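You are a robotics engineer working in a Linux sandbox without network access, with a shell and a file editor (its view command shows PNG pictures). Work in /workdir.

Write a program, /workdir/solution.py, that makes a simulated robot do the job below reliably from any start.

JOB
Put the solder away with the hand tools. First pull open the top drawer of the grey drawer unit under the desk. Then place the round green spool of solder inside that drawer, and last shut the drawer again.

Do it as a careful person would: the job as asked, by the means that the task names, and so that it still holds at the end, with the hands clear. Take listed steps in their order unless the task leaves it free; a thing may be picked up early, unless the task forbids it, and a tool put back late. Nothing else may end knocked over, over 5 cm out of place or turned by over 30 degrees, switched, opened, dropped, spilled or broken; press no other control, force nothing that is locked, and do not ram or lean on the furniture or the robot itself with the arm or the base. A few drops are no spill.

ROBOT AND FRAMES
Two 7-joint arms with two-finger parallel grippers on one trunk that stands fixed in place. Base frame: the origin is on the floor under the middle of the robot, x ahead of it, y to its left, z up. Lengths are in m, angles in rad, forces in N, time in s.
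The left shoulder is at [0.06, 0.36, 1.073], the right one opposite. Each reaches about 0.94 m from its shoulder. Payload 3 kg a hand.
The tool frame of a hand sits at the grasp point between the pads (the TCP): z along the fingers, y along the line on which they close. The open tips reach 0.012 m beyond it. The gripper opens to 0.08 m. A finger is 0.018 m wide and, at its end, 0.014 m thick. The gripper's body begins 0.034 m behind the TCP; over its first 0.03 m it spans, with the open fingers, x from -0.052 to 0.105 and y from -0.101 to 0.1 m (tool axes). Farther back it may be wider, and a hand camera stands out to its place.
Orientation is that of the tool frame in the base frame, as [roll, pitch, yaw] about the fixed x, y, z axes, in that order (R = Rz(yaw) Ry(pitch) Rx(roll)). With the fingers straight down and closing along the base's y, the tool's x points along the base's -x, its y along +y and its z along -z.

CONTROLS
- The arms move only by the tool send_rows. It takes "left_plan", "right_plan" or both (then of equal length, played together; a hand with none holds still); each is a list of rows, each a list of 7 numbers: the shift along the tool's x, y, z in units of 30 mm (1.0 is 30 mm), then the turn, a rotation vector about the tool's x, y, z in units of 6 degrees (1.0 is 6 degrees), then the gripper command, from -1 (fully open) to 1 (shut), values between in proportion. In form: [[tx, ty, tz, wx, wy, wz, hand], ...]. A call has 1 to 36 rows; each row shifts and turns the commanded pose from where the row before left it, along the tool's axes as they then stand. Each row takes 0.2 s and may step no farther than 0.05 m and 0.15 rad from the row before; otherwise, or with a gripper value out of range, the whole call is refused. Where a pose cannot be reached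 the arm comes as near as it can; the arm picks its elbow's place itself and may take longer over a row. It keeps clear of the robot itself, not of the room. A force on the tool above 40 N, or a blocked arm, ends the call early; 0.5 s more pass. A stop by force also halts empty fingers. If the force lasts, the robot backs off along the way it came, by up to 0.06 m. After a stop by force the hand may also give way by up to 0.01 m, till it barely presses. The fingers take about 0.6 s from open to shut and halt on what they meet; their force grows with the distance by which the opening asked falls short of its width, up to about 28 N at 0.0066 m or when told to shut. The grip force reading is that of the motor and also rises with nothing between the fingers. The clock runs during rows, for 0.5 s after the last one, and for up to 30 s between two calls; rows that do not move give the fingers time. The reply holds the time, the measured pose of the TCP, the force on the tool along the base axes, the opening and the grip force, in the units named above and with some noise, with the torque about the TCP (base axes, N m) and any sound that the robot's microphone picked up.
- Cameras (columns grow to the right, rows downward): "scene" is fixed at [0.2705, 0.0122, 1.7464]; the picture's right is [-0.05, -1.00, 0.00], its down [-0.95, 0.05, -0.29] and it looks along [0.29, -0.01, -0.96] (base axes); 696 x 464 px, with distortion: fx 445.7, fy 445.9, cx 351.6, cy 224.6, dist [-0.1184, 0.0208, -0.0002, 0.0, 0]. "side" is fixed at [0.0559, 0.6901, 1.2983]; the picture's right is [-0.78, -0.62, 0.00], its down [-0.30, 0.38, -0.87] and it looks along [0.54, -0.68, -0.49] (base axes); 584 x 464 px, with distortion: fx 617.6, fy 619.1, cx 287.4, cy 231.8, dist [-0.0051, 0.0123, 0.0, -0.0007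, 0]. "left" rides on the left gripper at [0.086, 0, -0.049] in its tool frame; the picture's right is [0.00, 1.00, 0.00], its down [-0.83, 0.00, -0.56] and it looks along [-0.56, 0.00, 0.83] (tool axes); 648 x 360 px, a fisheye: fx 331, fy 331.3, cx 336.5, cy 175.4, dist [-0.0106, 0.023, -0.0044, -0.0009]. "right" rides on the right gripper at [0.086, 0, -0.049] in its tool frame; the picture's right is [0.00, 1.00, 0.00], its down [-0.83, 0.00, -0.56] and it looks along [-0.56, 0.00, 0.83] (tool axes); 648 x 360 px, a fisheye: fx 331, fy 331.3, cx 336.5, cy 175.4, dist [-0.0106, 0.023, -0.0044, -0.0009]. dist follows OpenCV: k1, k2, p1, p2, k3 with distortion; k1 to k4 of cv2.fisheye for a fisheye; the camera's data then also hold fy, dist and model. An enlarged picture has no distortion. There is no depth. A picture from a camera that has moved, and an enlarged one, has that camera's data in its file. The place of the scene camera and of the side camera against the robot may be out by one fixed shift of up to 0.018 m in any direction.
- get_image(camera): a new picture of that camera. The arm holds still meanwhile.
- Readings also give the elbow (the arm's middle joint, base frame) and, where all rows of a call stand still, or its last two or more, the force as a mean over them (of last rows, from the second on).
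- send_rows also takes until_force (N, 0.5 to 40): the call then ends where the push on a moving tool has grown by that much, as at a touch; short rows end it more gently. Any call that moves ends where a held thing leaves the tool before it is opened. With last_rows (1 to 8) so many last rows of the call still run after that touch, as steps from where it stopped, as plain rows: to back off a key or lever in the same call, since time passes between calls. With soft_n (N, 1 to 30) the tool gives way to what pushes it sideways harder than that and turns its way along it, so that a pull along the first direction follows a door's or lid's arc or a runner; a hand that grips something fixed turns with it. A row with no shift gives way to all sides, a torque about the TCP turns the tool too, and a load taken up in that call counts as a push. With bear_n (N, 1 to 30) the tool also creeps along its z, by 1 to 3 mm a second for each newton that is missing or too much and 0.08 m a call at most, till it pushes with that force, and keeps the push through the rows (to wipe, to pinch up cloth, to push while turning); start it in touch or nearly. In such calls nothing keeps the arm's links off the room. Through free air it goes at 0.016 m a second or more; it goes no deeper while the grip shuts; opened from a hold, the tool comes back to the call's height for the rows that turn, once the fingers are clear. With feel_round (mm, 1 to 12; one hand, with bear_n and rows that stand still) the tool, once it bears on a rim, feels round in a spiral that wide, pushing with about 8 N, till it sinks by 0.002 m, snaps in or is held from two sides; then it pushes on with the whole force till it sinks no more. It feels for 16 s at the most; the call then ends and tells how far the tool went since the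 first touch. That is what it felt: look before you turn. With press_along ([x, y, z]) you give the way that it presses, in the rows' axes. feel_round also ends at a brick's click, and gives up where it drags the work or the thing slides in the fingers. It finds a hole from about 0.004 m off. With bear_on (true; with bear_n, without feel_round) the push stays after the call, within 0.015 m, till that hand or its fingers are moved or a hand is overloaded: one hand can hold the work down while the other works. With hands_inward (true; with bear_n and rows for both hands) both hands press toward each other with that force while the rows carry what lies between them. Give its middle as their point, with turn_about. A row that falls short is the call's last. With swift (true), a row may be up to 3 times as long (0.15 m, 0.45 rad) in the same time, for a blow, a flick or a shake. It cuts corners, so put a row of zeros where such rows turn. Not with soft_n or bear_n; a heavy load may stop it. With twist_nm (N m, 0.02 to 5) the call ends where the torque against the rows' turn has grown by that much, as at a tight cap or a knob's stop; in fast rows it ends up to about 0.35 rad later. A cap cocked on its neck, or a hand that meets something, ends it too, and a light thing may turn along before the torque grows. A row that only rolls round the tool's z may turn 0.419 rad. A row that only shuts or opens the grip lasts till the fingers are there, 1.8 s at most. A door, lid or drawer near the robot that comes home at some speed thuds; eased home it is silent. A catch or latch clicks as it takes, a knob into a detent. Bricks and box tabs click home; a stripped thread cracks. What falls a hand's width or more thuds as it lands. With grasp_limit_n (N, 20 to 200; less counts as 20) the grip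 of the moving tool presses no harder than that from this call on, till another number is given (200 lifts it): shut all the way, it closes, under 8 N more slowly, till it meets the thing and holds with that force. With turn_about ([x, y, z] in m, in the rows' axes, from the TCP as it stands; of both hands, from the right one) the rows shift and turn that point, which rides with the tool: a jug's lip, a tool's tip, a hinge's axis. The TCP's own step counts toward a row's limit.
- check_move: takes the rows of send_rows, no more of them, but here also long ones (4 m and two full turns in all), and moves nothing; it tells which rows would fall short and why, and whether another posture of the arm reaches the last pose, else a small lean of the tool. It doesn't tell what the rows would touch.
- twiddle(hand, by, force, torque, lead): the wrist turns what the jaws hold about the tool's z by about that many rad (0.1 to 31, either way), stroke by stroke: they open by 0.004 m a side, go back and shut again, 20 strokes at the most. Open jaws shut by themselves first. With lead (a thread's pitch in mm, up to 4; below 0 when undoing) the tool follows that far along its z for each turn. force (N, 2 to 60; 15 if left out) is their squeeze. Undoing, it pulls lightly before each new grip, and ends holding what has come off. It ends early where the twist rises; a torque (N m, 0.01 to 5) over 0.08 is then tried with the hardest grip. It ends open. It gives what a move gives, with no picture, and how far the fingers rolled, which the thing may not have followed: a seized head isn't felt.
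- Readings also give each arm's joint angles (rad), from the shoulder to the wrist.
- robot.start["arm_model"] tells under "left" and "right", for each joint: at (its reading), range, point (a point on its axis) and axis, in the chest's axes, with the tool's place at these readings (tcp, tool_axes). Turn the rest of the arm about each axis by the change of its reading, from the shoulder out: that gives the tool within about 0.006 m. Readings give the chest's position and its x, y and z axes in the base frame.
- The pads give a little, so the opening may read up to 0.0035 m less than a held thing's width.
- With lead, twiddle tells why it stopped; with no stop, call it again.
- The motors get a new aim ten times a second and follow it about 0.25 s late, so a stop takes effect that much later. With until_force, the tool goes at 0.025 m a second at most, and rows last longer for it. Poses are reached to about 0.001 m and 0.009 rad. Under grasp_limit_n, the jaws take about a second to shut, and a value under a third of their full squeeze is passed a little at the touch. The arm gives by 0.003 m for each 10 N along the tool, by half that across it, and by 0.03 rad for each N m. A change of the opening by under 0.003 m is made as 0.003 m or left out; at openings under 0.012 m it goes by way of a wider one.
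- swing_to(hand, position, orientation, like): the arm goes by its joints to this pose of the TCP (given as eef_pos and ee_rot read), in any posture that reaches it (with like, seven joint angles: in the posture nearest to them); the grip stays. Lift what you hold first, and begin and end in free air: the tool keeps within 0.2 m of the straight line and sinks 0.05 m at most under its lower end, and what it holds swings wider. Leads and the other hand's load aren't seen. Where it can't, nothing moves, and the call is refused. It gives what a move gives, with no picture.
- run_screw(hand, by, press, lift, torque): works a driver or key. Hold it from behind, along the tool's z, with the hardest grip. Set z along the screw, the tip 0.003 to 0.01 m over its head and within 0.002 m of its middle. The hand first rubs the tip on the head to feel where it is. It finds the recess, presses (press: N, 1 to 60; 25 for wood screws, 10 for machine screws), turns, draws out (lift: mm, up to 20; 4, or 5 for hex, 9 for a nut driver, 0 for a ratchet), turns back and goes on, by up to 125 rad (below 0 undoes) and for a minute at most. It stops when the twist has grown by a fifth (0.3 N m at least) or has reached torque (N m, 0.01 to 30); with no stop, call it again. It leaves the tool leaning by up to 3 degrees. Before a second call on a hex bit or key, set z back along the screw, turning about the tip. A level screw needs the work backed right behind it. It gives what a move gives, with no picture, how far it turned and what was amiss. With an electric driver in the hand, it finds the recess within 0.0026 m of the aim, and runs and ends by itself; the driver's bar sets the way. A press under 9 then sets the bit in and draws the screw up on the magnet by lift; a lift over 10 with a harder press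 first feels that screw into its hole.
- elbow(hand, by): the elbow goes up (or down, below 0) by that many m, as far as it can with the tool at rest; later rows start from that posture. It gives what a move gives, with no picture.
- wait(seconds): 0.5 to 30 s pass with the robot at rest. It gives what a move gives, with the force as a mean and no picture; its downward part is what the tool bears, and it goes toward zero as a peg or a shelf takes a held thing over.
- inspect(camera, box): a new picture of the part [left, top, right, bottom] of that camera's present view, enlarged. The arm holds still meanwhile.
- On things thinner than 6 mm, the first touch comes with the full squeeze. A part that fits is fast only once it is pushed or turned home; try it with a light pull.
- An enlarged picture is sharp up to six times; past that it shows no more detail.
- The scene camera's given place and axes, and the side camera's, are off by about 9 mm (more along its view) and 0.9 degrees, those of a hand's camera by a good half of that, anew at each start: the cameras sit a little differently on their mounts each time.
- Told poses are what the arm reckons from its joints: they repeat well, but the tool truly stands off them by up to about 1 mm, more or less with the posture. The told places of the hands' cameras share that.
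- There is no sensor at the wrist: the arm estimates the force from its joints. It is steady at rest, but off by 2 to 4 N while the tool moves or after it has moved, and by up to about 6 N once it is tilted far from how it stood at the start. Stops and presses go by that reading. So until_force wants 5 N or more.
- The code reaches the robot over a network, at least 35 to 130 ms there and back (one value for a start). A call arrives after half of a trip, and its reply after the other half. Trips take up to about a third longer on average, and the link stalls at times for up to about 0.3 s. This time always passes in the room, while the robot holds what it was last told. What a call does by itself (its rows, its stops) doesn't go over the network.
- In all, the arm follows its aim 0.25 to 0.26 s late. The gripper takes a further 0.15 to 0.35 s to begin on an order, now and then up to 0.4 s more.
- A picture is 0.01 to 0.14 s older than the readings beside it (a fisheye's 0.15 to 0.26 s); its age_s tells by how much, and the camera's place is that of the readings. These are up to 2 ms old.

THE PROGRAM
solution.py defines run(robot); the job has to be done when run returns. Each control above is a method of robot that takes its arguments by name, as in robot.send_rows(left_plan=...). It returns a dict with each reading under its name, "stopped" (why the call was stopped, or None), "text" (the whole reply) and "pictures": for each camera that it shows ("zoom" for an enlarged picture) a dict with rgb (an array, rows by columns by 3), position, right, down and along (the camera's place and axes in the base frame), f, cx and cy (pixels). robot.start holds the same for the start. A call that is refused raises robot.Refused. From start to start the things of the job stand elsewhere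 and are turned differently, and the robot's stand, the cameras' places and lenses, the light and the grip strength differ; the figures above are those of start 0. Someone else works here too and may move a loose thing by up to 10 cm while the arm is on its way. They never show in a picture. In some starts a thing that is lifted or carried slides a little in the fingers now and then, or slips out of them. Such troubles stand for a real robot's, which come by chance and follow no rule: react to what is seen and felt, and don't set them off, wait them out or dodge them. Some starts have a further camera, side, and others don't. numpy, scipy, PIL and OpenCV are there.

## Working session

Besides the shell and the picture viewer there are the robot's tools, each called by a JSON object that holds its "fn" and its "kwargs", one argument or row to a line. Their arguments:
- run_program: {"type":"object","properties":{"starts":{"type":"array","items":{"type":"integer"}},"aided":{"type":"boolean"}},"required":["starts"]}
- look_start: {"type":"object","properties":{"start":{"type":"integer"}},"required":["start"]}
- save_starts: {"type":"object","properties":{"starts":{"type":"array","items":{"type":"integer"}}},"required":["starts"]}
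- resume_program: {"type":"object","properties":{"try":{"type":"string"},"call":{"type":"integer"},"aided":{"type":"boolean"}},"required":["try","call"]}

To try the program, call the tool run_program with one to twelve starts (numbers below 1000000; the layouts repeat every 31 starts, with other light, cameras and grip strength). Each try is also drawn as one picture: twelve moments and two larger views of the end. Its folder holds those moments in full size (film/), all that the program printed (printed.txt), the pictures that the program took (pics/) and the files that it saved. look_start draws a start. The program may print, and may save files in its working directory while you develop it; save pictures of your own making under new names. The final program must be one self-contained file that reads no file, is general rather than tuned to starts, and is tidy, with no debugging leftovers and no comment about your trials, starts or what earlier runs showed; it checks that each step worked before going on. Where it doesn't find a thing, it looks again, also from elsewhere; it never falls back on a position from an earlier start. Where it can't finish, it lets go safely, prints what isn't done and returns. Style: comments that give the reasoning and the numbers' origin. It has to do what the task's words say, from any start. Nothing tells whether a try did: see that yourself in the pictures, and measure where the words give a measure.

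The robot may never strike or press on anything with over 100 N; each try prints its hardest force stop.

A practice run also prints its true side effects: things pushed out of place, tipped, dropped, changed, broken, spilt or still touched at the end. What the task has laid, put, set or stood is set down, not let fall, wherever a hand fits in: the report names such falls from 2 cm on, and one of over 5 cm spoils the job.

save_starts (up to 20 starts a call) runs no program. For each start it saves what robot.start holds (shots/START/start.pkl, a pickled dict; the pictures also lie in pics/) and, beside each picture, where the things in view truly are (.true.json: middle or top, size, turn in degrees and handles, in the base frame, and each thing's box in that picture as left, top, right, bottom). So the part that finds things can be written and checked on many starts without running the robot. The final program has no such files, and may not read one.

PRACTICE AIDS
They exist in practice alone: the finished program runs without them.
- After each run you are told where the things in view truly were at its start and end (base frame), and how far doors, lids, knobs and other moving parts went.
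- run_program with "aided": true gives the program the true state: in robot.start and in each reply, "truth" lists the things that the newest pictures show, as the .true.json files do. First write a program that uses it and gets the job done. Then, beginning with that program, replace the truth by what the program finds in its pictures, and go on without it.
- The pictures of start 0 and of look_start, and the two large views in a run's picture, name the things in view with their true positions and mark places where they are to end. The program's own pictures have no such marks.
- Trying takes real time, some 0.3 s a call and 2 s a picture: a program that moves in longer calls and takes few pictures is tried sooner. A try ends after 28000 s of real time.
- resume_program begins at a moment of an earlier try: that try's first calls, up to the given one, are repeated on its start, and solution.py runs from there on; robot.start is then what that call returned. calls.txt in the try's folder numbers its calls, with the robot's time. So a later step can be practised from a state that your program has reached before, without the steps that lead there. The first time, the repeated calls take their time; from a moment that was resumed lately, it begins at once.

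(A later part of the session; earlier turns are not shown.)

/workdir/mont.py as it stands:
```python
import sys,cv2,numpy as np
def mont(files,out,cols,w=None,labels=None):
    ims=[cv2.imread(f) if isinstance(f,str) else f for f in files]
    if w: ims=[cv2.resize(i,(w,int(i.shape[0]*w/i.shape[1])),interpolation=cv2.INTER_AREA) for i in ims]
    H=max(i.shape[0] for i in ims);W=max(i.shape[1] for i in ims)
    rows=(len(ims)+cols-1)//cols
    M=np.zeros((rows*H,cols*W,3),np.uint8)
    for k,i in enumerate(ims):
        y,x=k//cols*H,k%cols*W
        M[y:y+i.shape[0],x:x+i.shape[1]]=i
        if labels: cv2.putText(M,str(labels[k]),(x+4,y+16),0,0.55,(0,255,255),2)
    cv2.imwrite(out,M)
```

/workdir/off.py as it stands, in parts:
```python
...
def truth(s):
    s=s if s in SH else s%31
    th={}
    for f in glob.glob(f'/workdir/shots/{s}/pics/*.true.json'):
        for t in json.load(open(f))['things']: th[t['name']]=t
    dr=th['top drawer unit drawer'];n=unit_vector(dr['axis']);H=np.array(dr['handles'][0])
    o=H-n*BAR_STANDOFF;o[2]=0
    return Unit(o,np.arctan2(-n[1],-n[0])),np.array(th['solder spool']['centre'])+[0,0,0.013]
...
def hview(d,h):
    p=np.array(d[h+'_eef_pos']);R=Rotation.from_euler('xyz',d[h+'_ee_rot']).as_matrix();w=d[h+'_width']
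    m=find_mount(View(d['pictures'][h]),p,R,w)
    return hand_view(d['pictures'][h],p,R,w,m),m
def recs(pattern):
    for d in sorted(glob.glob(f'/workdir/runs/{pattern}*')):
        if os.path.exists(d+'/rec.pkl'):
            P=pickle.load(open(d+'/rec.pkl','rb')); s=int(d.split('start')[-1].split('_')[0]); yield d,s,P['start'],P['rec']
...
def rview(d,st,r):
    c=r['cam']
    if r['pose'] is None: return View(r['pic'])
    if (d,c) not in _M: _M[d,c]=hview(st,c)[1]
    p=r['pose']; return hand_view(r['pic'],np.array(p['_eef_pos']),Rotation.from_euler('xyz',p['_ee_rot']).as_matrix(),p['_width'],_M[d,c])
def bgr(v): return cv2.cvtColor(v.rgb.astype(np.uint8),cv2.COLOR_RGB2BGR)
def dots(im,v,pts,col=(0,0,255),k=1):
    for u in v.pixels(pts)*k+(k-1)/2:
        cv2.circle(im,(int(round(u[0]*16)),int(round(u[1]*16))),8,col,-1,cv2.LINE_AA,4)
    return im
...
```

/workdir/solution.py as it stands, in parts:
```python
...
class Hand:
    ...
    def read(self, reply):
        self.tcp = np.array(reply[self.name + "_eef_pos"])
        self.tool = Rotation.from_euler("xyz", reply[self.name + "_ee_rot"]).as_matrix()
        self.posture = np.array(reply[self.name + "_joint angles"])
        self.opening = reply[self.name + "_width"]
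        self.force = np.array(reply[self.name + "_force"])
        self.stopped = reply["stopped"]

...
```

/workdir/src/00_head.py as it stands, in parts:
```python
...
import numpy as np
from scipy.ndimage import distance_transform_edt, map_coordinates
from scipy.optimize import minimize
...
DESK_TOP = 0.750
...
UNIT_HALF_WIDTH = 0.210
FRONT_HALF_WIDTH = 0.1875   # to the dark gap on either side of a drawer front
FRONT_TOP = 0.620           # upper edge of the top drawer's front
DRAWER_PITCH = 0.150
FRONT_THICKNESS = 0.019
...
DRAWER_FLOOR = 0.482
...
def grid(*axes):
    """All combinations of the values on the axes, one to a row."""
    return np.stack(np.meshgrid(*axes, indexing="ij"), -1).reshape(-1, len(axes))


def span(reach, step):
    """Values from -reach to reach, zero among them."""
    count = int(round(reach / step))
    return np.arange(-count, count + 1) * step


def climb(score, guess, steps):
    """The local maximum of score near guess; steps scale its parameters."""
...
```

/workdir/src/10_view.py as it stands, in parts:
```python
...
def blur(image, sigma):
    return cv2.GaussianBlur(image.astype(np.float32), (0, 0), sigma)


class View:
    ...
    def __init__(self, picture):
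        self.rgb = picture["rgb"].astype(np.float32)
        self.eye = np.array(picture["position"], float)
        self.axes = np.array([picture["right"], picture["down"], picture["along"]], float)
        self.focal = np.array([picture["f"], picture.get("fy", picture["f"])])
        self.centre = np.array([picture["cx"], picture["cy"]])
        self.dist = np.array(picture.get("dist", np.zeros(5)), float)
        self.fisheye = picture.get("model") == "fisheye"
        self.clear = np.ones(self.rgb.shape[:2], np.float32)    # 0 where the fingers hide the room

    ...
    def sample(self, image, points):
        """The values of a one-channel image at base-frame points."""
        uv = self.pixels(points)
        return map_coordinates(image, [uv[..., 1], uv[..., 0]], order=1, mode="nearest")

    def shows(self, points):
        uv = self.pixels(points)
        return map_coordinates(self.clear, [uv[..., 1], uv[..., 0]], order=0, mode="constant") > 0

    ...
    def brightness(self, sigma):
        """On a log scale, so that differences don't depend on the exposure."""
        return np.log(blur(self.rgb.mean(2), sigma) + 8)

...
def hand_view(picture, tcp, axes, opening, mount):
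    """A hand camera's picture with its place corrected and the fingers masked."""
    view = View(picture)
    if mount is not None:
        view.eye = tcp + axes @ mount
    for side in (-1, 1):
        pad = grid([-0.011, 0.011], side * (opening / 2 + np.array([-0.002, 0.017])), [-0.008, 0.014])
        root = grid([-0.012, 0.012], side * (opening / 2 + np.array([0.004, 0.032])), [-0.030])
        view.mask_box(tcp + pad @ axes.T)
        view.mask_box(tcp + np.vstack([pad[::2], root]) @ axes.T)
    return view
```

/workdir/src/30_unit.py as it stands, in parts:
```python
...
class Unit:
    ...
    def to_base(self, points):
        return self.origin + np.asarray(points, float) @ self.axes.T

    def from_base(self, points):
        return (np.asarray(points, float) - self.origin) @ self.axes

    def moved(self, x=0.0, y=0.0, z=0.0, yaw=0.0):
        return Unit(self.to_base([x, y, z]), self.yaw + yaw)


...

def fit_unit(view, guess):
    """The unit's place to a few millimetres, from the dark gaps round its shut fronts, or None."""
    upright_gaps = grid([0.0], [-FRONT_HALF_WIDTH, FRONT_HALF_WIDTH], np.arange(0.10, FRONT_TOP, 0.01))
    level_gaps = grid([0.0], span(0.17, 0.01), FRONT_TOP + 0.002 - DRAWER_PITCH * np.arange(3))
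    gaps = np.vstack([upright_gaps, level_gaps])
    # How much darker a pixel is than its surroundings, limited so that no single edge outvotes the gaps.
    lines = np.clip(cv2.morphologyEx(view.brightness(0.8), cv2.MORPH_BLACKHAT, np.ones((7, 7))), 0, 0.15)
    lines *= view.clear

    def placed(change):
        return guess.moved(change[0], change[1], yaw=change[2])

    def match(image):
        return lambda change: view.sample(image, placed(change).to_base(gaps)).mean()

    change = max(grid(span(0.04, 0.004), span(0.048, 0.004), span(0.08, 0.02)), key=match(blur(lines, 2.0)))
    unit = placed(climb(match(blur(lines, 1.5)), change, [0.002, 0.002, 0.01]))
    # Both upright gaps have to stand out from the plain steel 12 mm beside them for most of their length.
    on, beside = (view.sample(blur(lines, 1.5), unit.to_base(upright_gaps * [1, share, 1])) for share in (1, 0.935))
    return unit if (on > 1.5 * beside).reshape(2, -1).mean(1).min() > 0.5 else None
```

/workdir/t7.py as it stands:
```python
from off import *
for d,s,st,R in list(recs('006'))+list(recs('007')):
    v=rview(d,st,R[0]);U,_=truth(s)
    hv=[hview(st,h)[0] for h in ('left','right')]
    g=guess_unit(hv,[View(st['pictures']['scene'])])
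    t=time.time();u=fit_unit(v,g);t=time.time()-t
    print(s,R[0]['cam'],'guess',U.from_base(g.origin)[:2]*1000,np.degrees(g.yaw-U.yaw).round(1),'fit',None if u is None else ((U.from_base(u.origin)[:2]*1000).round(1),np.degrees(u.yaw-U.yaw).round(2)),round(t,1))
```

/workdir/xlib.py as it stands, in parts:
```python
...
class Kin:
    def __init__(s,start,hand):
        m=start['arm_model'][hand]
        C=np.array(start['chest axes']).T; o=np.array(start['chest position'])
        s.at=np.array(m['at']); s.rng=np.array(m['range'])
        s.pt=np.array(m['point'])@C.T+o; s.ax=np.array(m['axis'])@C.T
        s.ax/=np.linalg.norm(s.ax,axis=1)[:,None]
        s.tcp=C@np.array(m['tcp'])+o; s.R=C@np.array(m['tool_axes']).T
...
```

```bash
cd /workdir && cat > t8.py <<'E'
from off import *
def fit5(view,unit,tcp,dz,hw):
    up = grid([0.0], [-hw, hw], np.arange(0.10, FRONT_TOP, 0.01))
    lv = grid([0.0], span(0.17, 0.01), FRONT_TOP + dz - DRAWER_PITCH * np.arange(3))
    gaps=np.vstack([up,lv])
    lines = np.clip(cv2.morphologyEx(view.brightness(0.8), cv2.MORPH_BLACKHAT, np.ones((7, 7))), 0, 0.15)*view.clear
    im=blur(lines,1.5)
    def sc(c):
        p=unit.moved(c[0],c[1],yaw=c[2]).to_base(gaps)
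        p=tcp+Rotation.from_rotvec([c[3],c[4],0]).apply(p-tcp)
        return 10*view.sample(im,p).mean()
    c=np.zeros(5)
    for k in range(3): c=climb(sc,c,[0.002,0.002,0.01,0.01,0.01])
    return unit.moved(c[0],c[1],yaw=c[2]),c[3:],sc(c),sc(0*c)
D=[]
for d,s,st,R in list(recs('006'))+list(recs('007')):
    v=rview(d,st,R[0]);U,_=truth(s);D.append((s,v,U,fit_unit(v,U),np.array(R[0]['pose']['_eef_pos'])))
for dz,hw in ((0.002,0.1875),(0.0,0.1875),(0.004,0.1875),(0.002,0.186),(0.002,0.189)):
    E=[]
    for s,v,U,u,tcp in D:
        u,t,a,b=fit5(v,u,tcp,dz,hw)
        E.append([*(U.from_base(u.origin)[:2]*1000),np.degrees(u.yaw-U.yaw),*np.degrees(t),a,b])
    E=np.array(E)
    if (dz,hw)==(0.002,0.1875): print(E.round(2))
    print(dz,hw,E.mean(0),E.std(0))
E
python t8.py
```

```text
[[ 4.71  0.03  0.12 -0.89  0.92  0.7   0.65]
 [ 4.01  2.79 -0.04  0.1   0.46  0.73  0.73]
 [ 3.42  0.17 -0.79 -0.29  0.57  0.69  0.67]
 [ 2.45  0.61 -0.33 -0.33  0.17  0.74  0.73]
 [ 3.97  3.59 -0.49 -0.21  1.09  0.74  0.71]
 [ 4.09 -0.54 -0.44  0.61  0.88  0.77  0.72]
 [ 4.37  0.79 -0.58 -0.11  0.38  0.87  0.86]
 [ 5.15  4.09 -0.66 -0.49  0.62  0.8   0.78]
 [ 3.75  2.03 -0.19  0.28  0.21  0.78  0.77]
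 [ 2.77  0.73 -0.87  0.15  0.27  0.69  0.69]
 [ 4.75  0.16 -0.34 -0.43  0.45  0.73  0.72]
 [ 3.71  1.1  -0.37  0.62  0.31  0.79  0.77]
 [ 4.45  0.21 -0.46  0.09  0.31  0.74  0.74]]
0.002 0.1875 [ 3.9697  1.2123 -0.4176 -0.0695  0.5114  0.7528  0.7336] [0.7401 1.4021 0.268  0.4196 0.2815 0.0482 0.0524]
0.0 0.1875 [ 2.4968  0.7694 -0.275  -0.0563  0.265   0.7682  0.7452] [0.6937 1.2314 0.2664 0.4081 0.2584 0.0523 0.0552]
0.004 0.1875 [ 5.365   1.398  -0.5324 -0.0534  0.737   0.7323  0.6999] [0.8678 1.476  0.3692 0.444  0.2815 0.0438 0.0469]
0.002 0.186 [-1.7174  0.8941 -0.3481 -0.0648  0.075   0.7626  0.7411] [0.7724 1.2801 0.3333 0.394  0.2622 0.0492 0.0533]
0.002 0.189 [ 9.9358  1.338  -0.4862 -0.0374  0.9642  0.7301  0.6812] [0.7801 1.4883 0.2943 0.4992 0.2977 0.0471 0.048 ]
```

```bash
cd /workdir && sed -i 's/^for dz,hw in .*/for dz,hw in ((0.0,0.187),(0.0,0.1865),(-0.001,0.187),(-0.002,0.187),(-0.002,0.1875),(-0.004,0.187)):/' t8.py && python t8.py
```

```text
0.0 0.187 [ 0.4379  0.6948 -0.2519 -0.0617  0.1004  0.7698  0.7531] [0.7006 1.186  0.2724 0.4018 0.2458 0.0528 0.056 ]
0.0 0.1865 [-1.4766  0.6861 -0.2477 -0.0684 -0.0505  0.7696  0.7554] [0.6529 1.0787 0.2951 0.3987 0.2448 0.0533 0.0565]
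-0.001 0.187 [-0.071   0.5038 -0.1836 -0.0548 -0.0092  0.7723  0.7444] [0.6138 1.0583 0.2582 0.3927 0.2462 0.055  0.0548]
-0.002 0.187 [-0.8752  0.4331 -0.1618 -0.0599 -0.1469  0.7718  0.725 ] [0.5542 1.1193 0.2045 0.4078 0.2406 0.0569 0.0519]
-0.002 0.1875 [ 0.9685  0.6185 -0.2203 -0.0667 -0.005   0.7741  0.7171] [0.5642 1.1442 0.1976 0.3854 0.241  0.0564 0.0508]
-0.004 0.187 [-2.3218  0.1837 -0.1217 -0.0524 -0.4134  0.7623  0.6668] [0.8117 1.1171 0.2388 0.4191 0.2312 0.0595 0.0417]
```

```bash
cd /workdir && python - <<'E'
import re
p='src/30_unit.py';s=open(p).read()
s=s[:s.index('def fit_unit')]+'''def fit_unit(view, guess):
    """The unit's place to a millimetre or two, from the dark gaps round its shut fronts, or None."""
    upright_gaps = grid([0.0], [-FRONT_HALF_WIDTH, FRONT_HALF_WIDTH], np.arange(0.10, FRONT_TOP, 0.01))
    gaps = np.vstack([upright_gaps, grid([0.0], span(0.17, 0.01), FRONT_TOP - DRAWER_PITCH * np.arange(3))])
    # How much darker a pixel is than its surroundings, limited so that no single edge outvotes the gaps.
    lines = np.clip(cv2.morphologyEx(view.brightness(0.8), cv2.MORPH_BLACKHAT, np.ones((7, 7))), 0, 0.15)
    lines = blur(lines * view.clear, 1.5)

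    def along(points, change):
        """A change moves the unit (x, y, yaw) and tilts the camera, which may be askew by half a degree."""
        placed = guess.moved(change[0], change[1], yaw=change[2]).to_base(points)
        return view.sample(lines, view.pivot + Rotation.from_rotvec([*change[3:], 0.0]).apply(placed - view.pivot))

    def match(change):
        return along(gaps, change).sum()

    change = max(grid(span(0.04, 0.004), span(0.048, 0.004), span(0.08, 0.02), [0.0], [0.0]), key=match)
    for _ in range(3):    # a simplex in five dimensions may stall short of the top
        change = climb(match, change, [0.002, 0.002, 0.01, 0.01, 0.01])
    # Both upright gaps have to stand out from the plain steel 12 mm beside them for most of their length.
    clear = along(upright_gaps, change) > 1.5 * along(upright_gaps * [1, 0.935, 1], change)
    return guess.moved(change[0], change[1], yaw=change[2]) if clear.reshape(2, -1).mean(1).min() > 0.5 else None


'''
open(p,'w').write(s)
p='src/10_view.py';s=open(p).read()
s=s.replace('''        self.clear = np.ones''','''        self.pivot = self.eye    # the point whose place in the picture is surest
        self.clear = np.ones''')
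s=s.replace("        view.eye = tcp + axes @ mount\n","        view.eye, view.pivot = tcp + axes @ mount, tcp\n")
open(p,'w').write(s)
p='src/00_head.py';s=open(p).read()
s=s.replace("FRONT_HALF_WIDTH = 0.1875 ","FRONT_HALF_WIDTH = 0.187  ").replace("FRONT_TOP = 0.620","FRONT_TOP = 0.619")
open(p,'w').write(s)
E
python t7.py
cat > t9.py <<'E'
from off import *
d,s,st,R=next(recs('006'))
U,_=truth(s);D=U.moved(x=-0.3645)
r=[r for r in R if r['n']==29][0];v=rview(d,st,r)
im=cv2.resize(bgr(v),None,fx=2.5,fy=2.5,interpolation=cv2.INTER_CUBIC)
im=np.clip(255*(im/255.)**0.6,0,255).astype(np.uint8)
dots(im,v,D.to_base(grid([0,FRONT_THICKNESS],span(0.187,0.187/12),[FRONT_TOP])),k=2.5)
dots(im,v,D.to_base(grid(np.arange(0.02,0.35,0.02),[-0.17,0.17],[DRAWER_FLOOR])),(0,255,0),k=2.5)
dots(im,v,D.to_base(grid([0.019],span(0.17,0.017),[DRAWER_FLOOR])),(0,255,0),k=2.5)
dots(im,v,D.to_base(grid(np.arange(0.02,0.35,0.02),[-0.17,0.17],[0.60])),(255,255,0),k=2.5)
cv2.imwrite('v/a.png',im)
print(r['truth'] and [(t['name'],t['centre']) for t in r['truth']], st['arm_model']['right']['range'],st['arm_model']['left']['range'])
E
python t9.py
```

```text
8 left guess [-15.   0.] 0.0 fit (array([-0.5,  0.1]), np.float64(-0.09)) 0.3
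1 right guess [-13.7089   6.0306] 2.0 fit (array([0.6, 1.9]), np.float64(0.23)) 0.3
10 right guess [ 4.8132 -2.0569] 2.0 fit (array([ 0.7, -0.2]), np.float64(-0.74)) 0.3
12 left guess [-3.1668  2.2207] 1.0 fit (array([-0.7, -0. ]), np.float64(-0.1)) 0.4
16 right guess [-5.  0.] 0.0 fit (array([-0.2,  2.5]), np.float64(-0.13)) 0.6
19 right guess [-15.  10.] 0.0 fit (array([-0.9, -0.5]), np.float64(-0.51)) 0.4
2 left guess [-15.1135  -6.998 ] 1.0 fit (array([ 0.5, -0.3]), np.float64(-0.19)) 0.7
24 left guess [-5.115  -6.8234] 1.0 fit (array([0.4, 2.3]), np.float64(-0.19)) 0.3
29 right guess [-3.3621 -7.6808] 1.0 fit (array([-0.3,  1. ]), np.float64(0.11)) 0.6
3 left guess [-5.  0.] 0.0 fit (array([-1.1,  0.1]), np.float64(-0.57)) 0.5
4 left guess [-5.2895  3.175 ] 1.0 fit (array([-0.2, -0.4]), np.float64(-0.12)) 0.4
41 right guess [-5.3364  3.5416] 1.0 fit (array([0.5, 0.4]), np.float64(0.03)) 0.5
7 right guess [-4.2424 -6.8158] 1.0 fit (array([ 0.5, -0.5]), np.float64(-0.17)) 0.3Traceback (most recent call last):
  File "/workdir/t9.py", line 12, in <module>
    print(r['truth'] and [(t['name'],t['centre']) for t in r['truth']], st['arm_model']['right']['range'],st['arm_model']['left']['range'])
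                                     ~^^^^^^^^^^
KeyError: 'centre'
```

View /workdir/v/a.png

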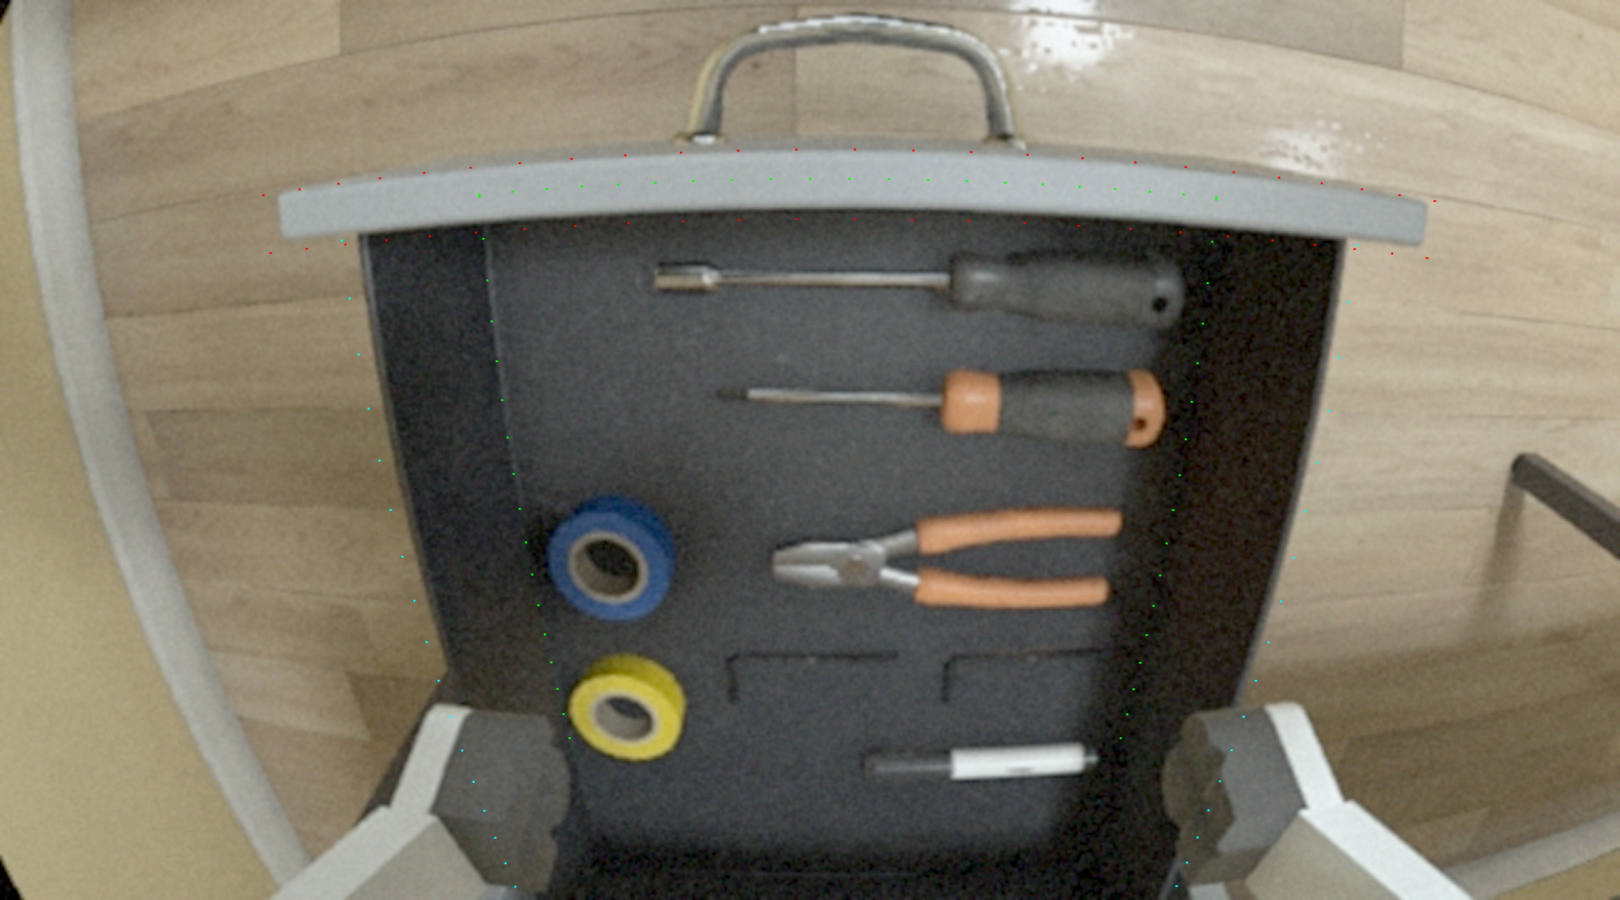

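```bash
cd /workdir && cat > src/40_surface.py <<'E'
# ---------------------------------------------------------------- finding free room

class Surface:
    """A map of a level surface that tells how far each place on it is from anything that lies there."""

    CELL = 0.002

    def __init__(self, view, unit, low, high, height):
        """The map covers unit-frame x and y from low to high."""
        self.low = np.array(low)
        xs, ys = (np.arange(first, last, self.CELL) for first, last in zip(low, high))
        self.places = grid(xs, ys, [height])
        points = unit.to_base(self.places)
        # Things are told by their outlines, since some tools are as black as the drawer's lining.
        # The root evens out the grain between dark and bright parts.
        smooth = np.sqrt(blur(view.rgb, 1.3) + 8)
        slope = view.sample(np.linalg.norm(np.gradient(smooth, axis=(0, 1)), axis=(0, 3)), points)
        seen = view.shows(points)
        self.edges = edges = (slope > 4 * np.median(slope[seen])).reshape(len(xs), -1)
        self.slope = (slope / np.median(slope[seen])).reshape(len(xs), -1)
        pieces, _ = label(edges, np.ones((3, 3)))
        edges = edges & (np.bincount(pieces.ravel())[pieces] > 8)    # smaller specks are grain or scratches
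        patches, _ = label(~edges & seen.reshape(edges.shape))
        bare = patches == np.bincount(patches.ravel(), patches.ravel() > 0).argmax()
        self.distance = distance_transform_edt(np.pad(bare & (patches > 0), 1))[1:-1, 1:-1] * self.CELL

    def room(self, places):
        cells = (places[..., :2] - self.low) / self.CELL
        return map_coordinates(self.distance, [cells[..., 0], cells[..., 1]], order=1)


E
sed -i 's/from scipy.ndimage import distance_transform_edt, map_coordinates/from scipy.ndimage import distance_transform_edt, label, map_coordinates/' src/00_head.py
cat > t10.py <<'E'
from off import *
def show(v,U,S,k=2):
    sh=S.distance.shape
    top=np.stack([v.sample(v.rgb[...,c],U.to_base(S.places)).reshape(sh) for c in (2,1,0)],-1)
    top=(255*(top/255)**0.6).astype(np.uint8)
    a=top.copy();a[S.distance==0]=(0,0,255);a[S.distance>0.026]=(0,160,0);a[S.distance>0.036]=(0,255,0)
    sl=cv2.cvtColor(np.clip(S.slope*25,0,255).astype(np.uint8),cv2.COLOR_GRAY2BGR)
    return cv2.resize(np.hstack([top,sl,a]),None,fx=k,fy=k,interpolation=cv2.INTER_NEAREST)
if __name__=='__main__':
    d,s,st,R=next(recs('006'))
    U,_=truth(s);ims=[]
    for n in (29,32):
        r=[r for r in R if r['n']==n][0];v=rview(d,st,r)
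        ims.append(show(v,U,Surface(v,U,(-0.3645+0.019,-0.165),(-0.055,0.165),DRAWER_FLOOR+0.004),3))
    cv2.imwrite('v/a.png',np.vstack(ims))
    ims=[]
    for d,s,st,R in recs('007'):
        v=rview(d,st,R[1]);U,_=truth(s)
        ims.append(show(v,U,Surface(v,U,(-0.045,-0.3),(0.3,0.25),DESK_TOP),1))
    mont(ims,'v/b.png',2)
    print(st['arm_model']['right']['range'],st['arm_model']['left']['range'])
E
python t10.py
```

```text
[[-2.86234, 2.86234], [-1.72788, 1.72788], [-2.86234, 2.86234], [0.10472, 3.03687], [-2.86234, 2.86234], [-0.57596, 3.12414], [-3.64774, 2.07694]] [[-2.86234, 2.86234], [-1.72788, 1.72788], [-2.86234, 2.86234], [0.10472, 3.03687], [-2.86234, 2.86234], [-0.57596, 3.12414], [-3.64774, 2.07694]]
```

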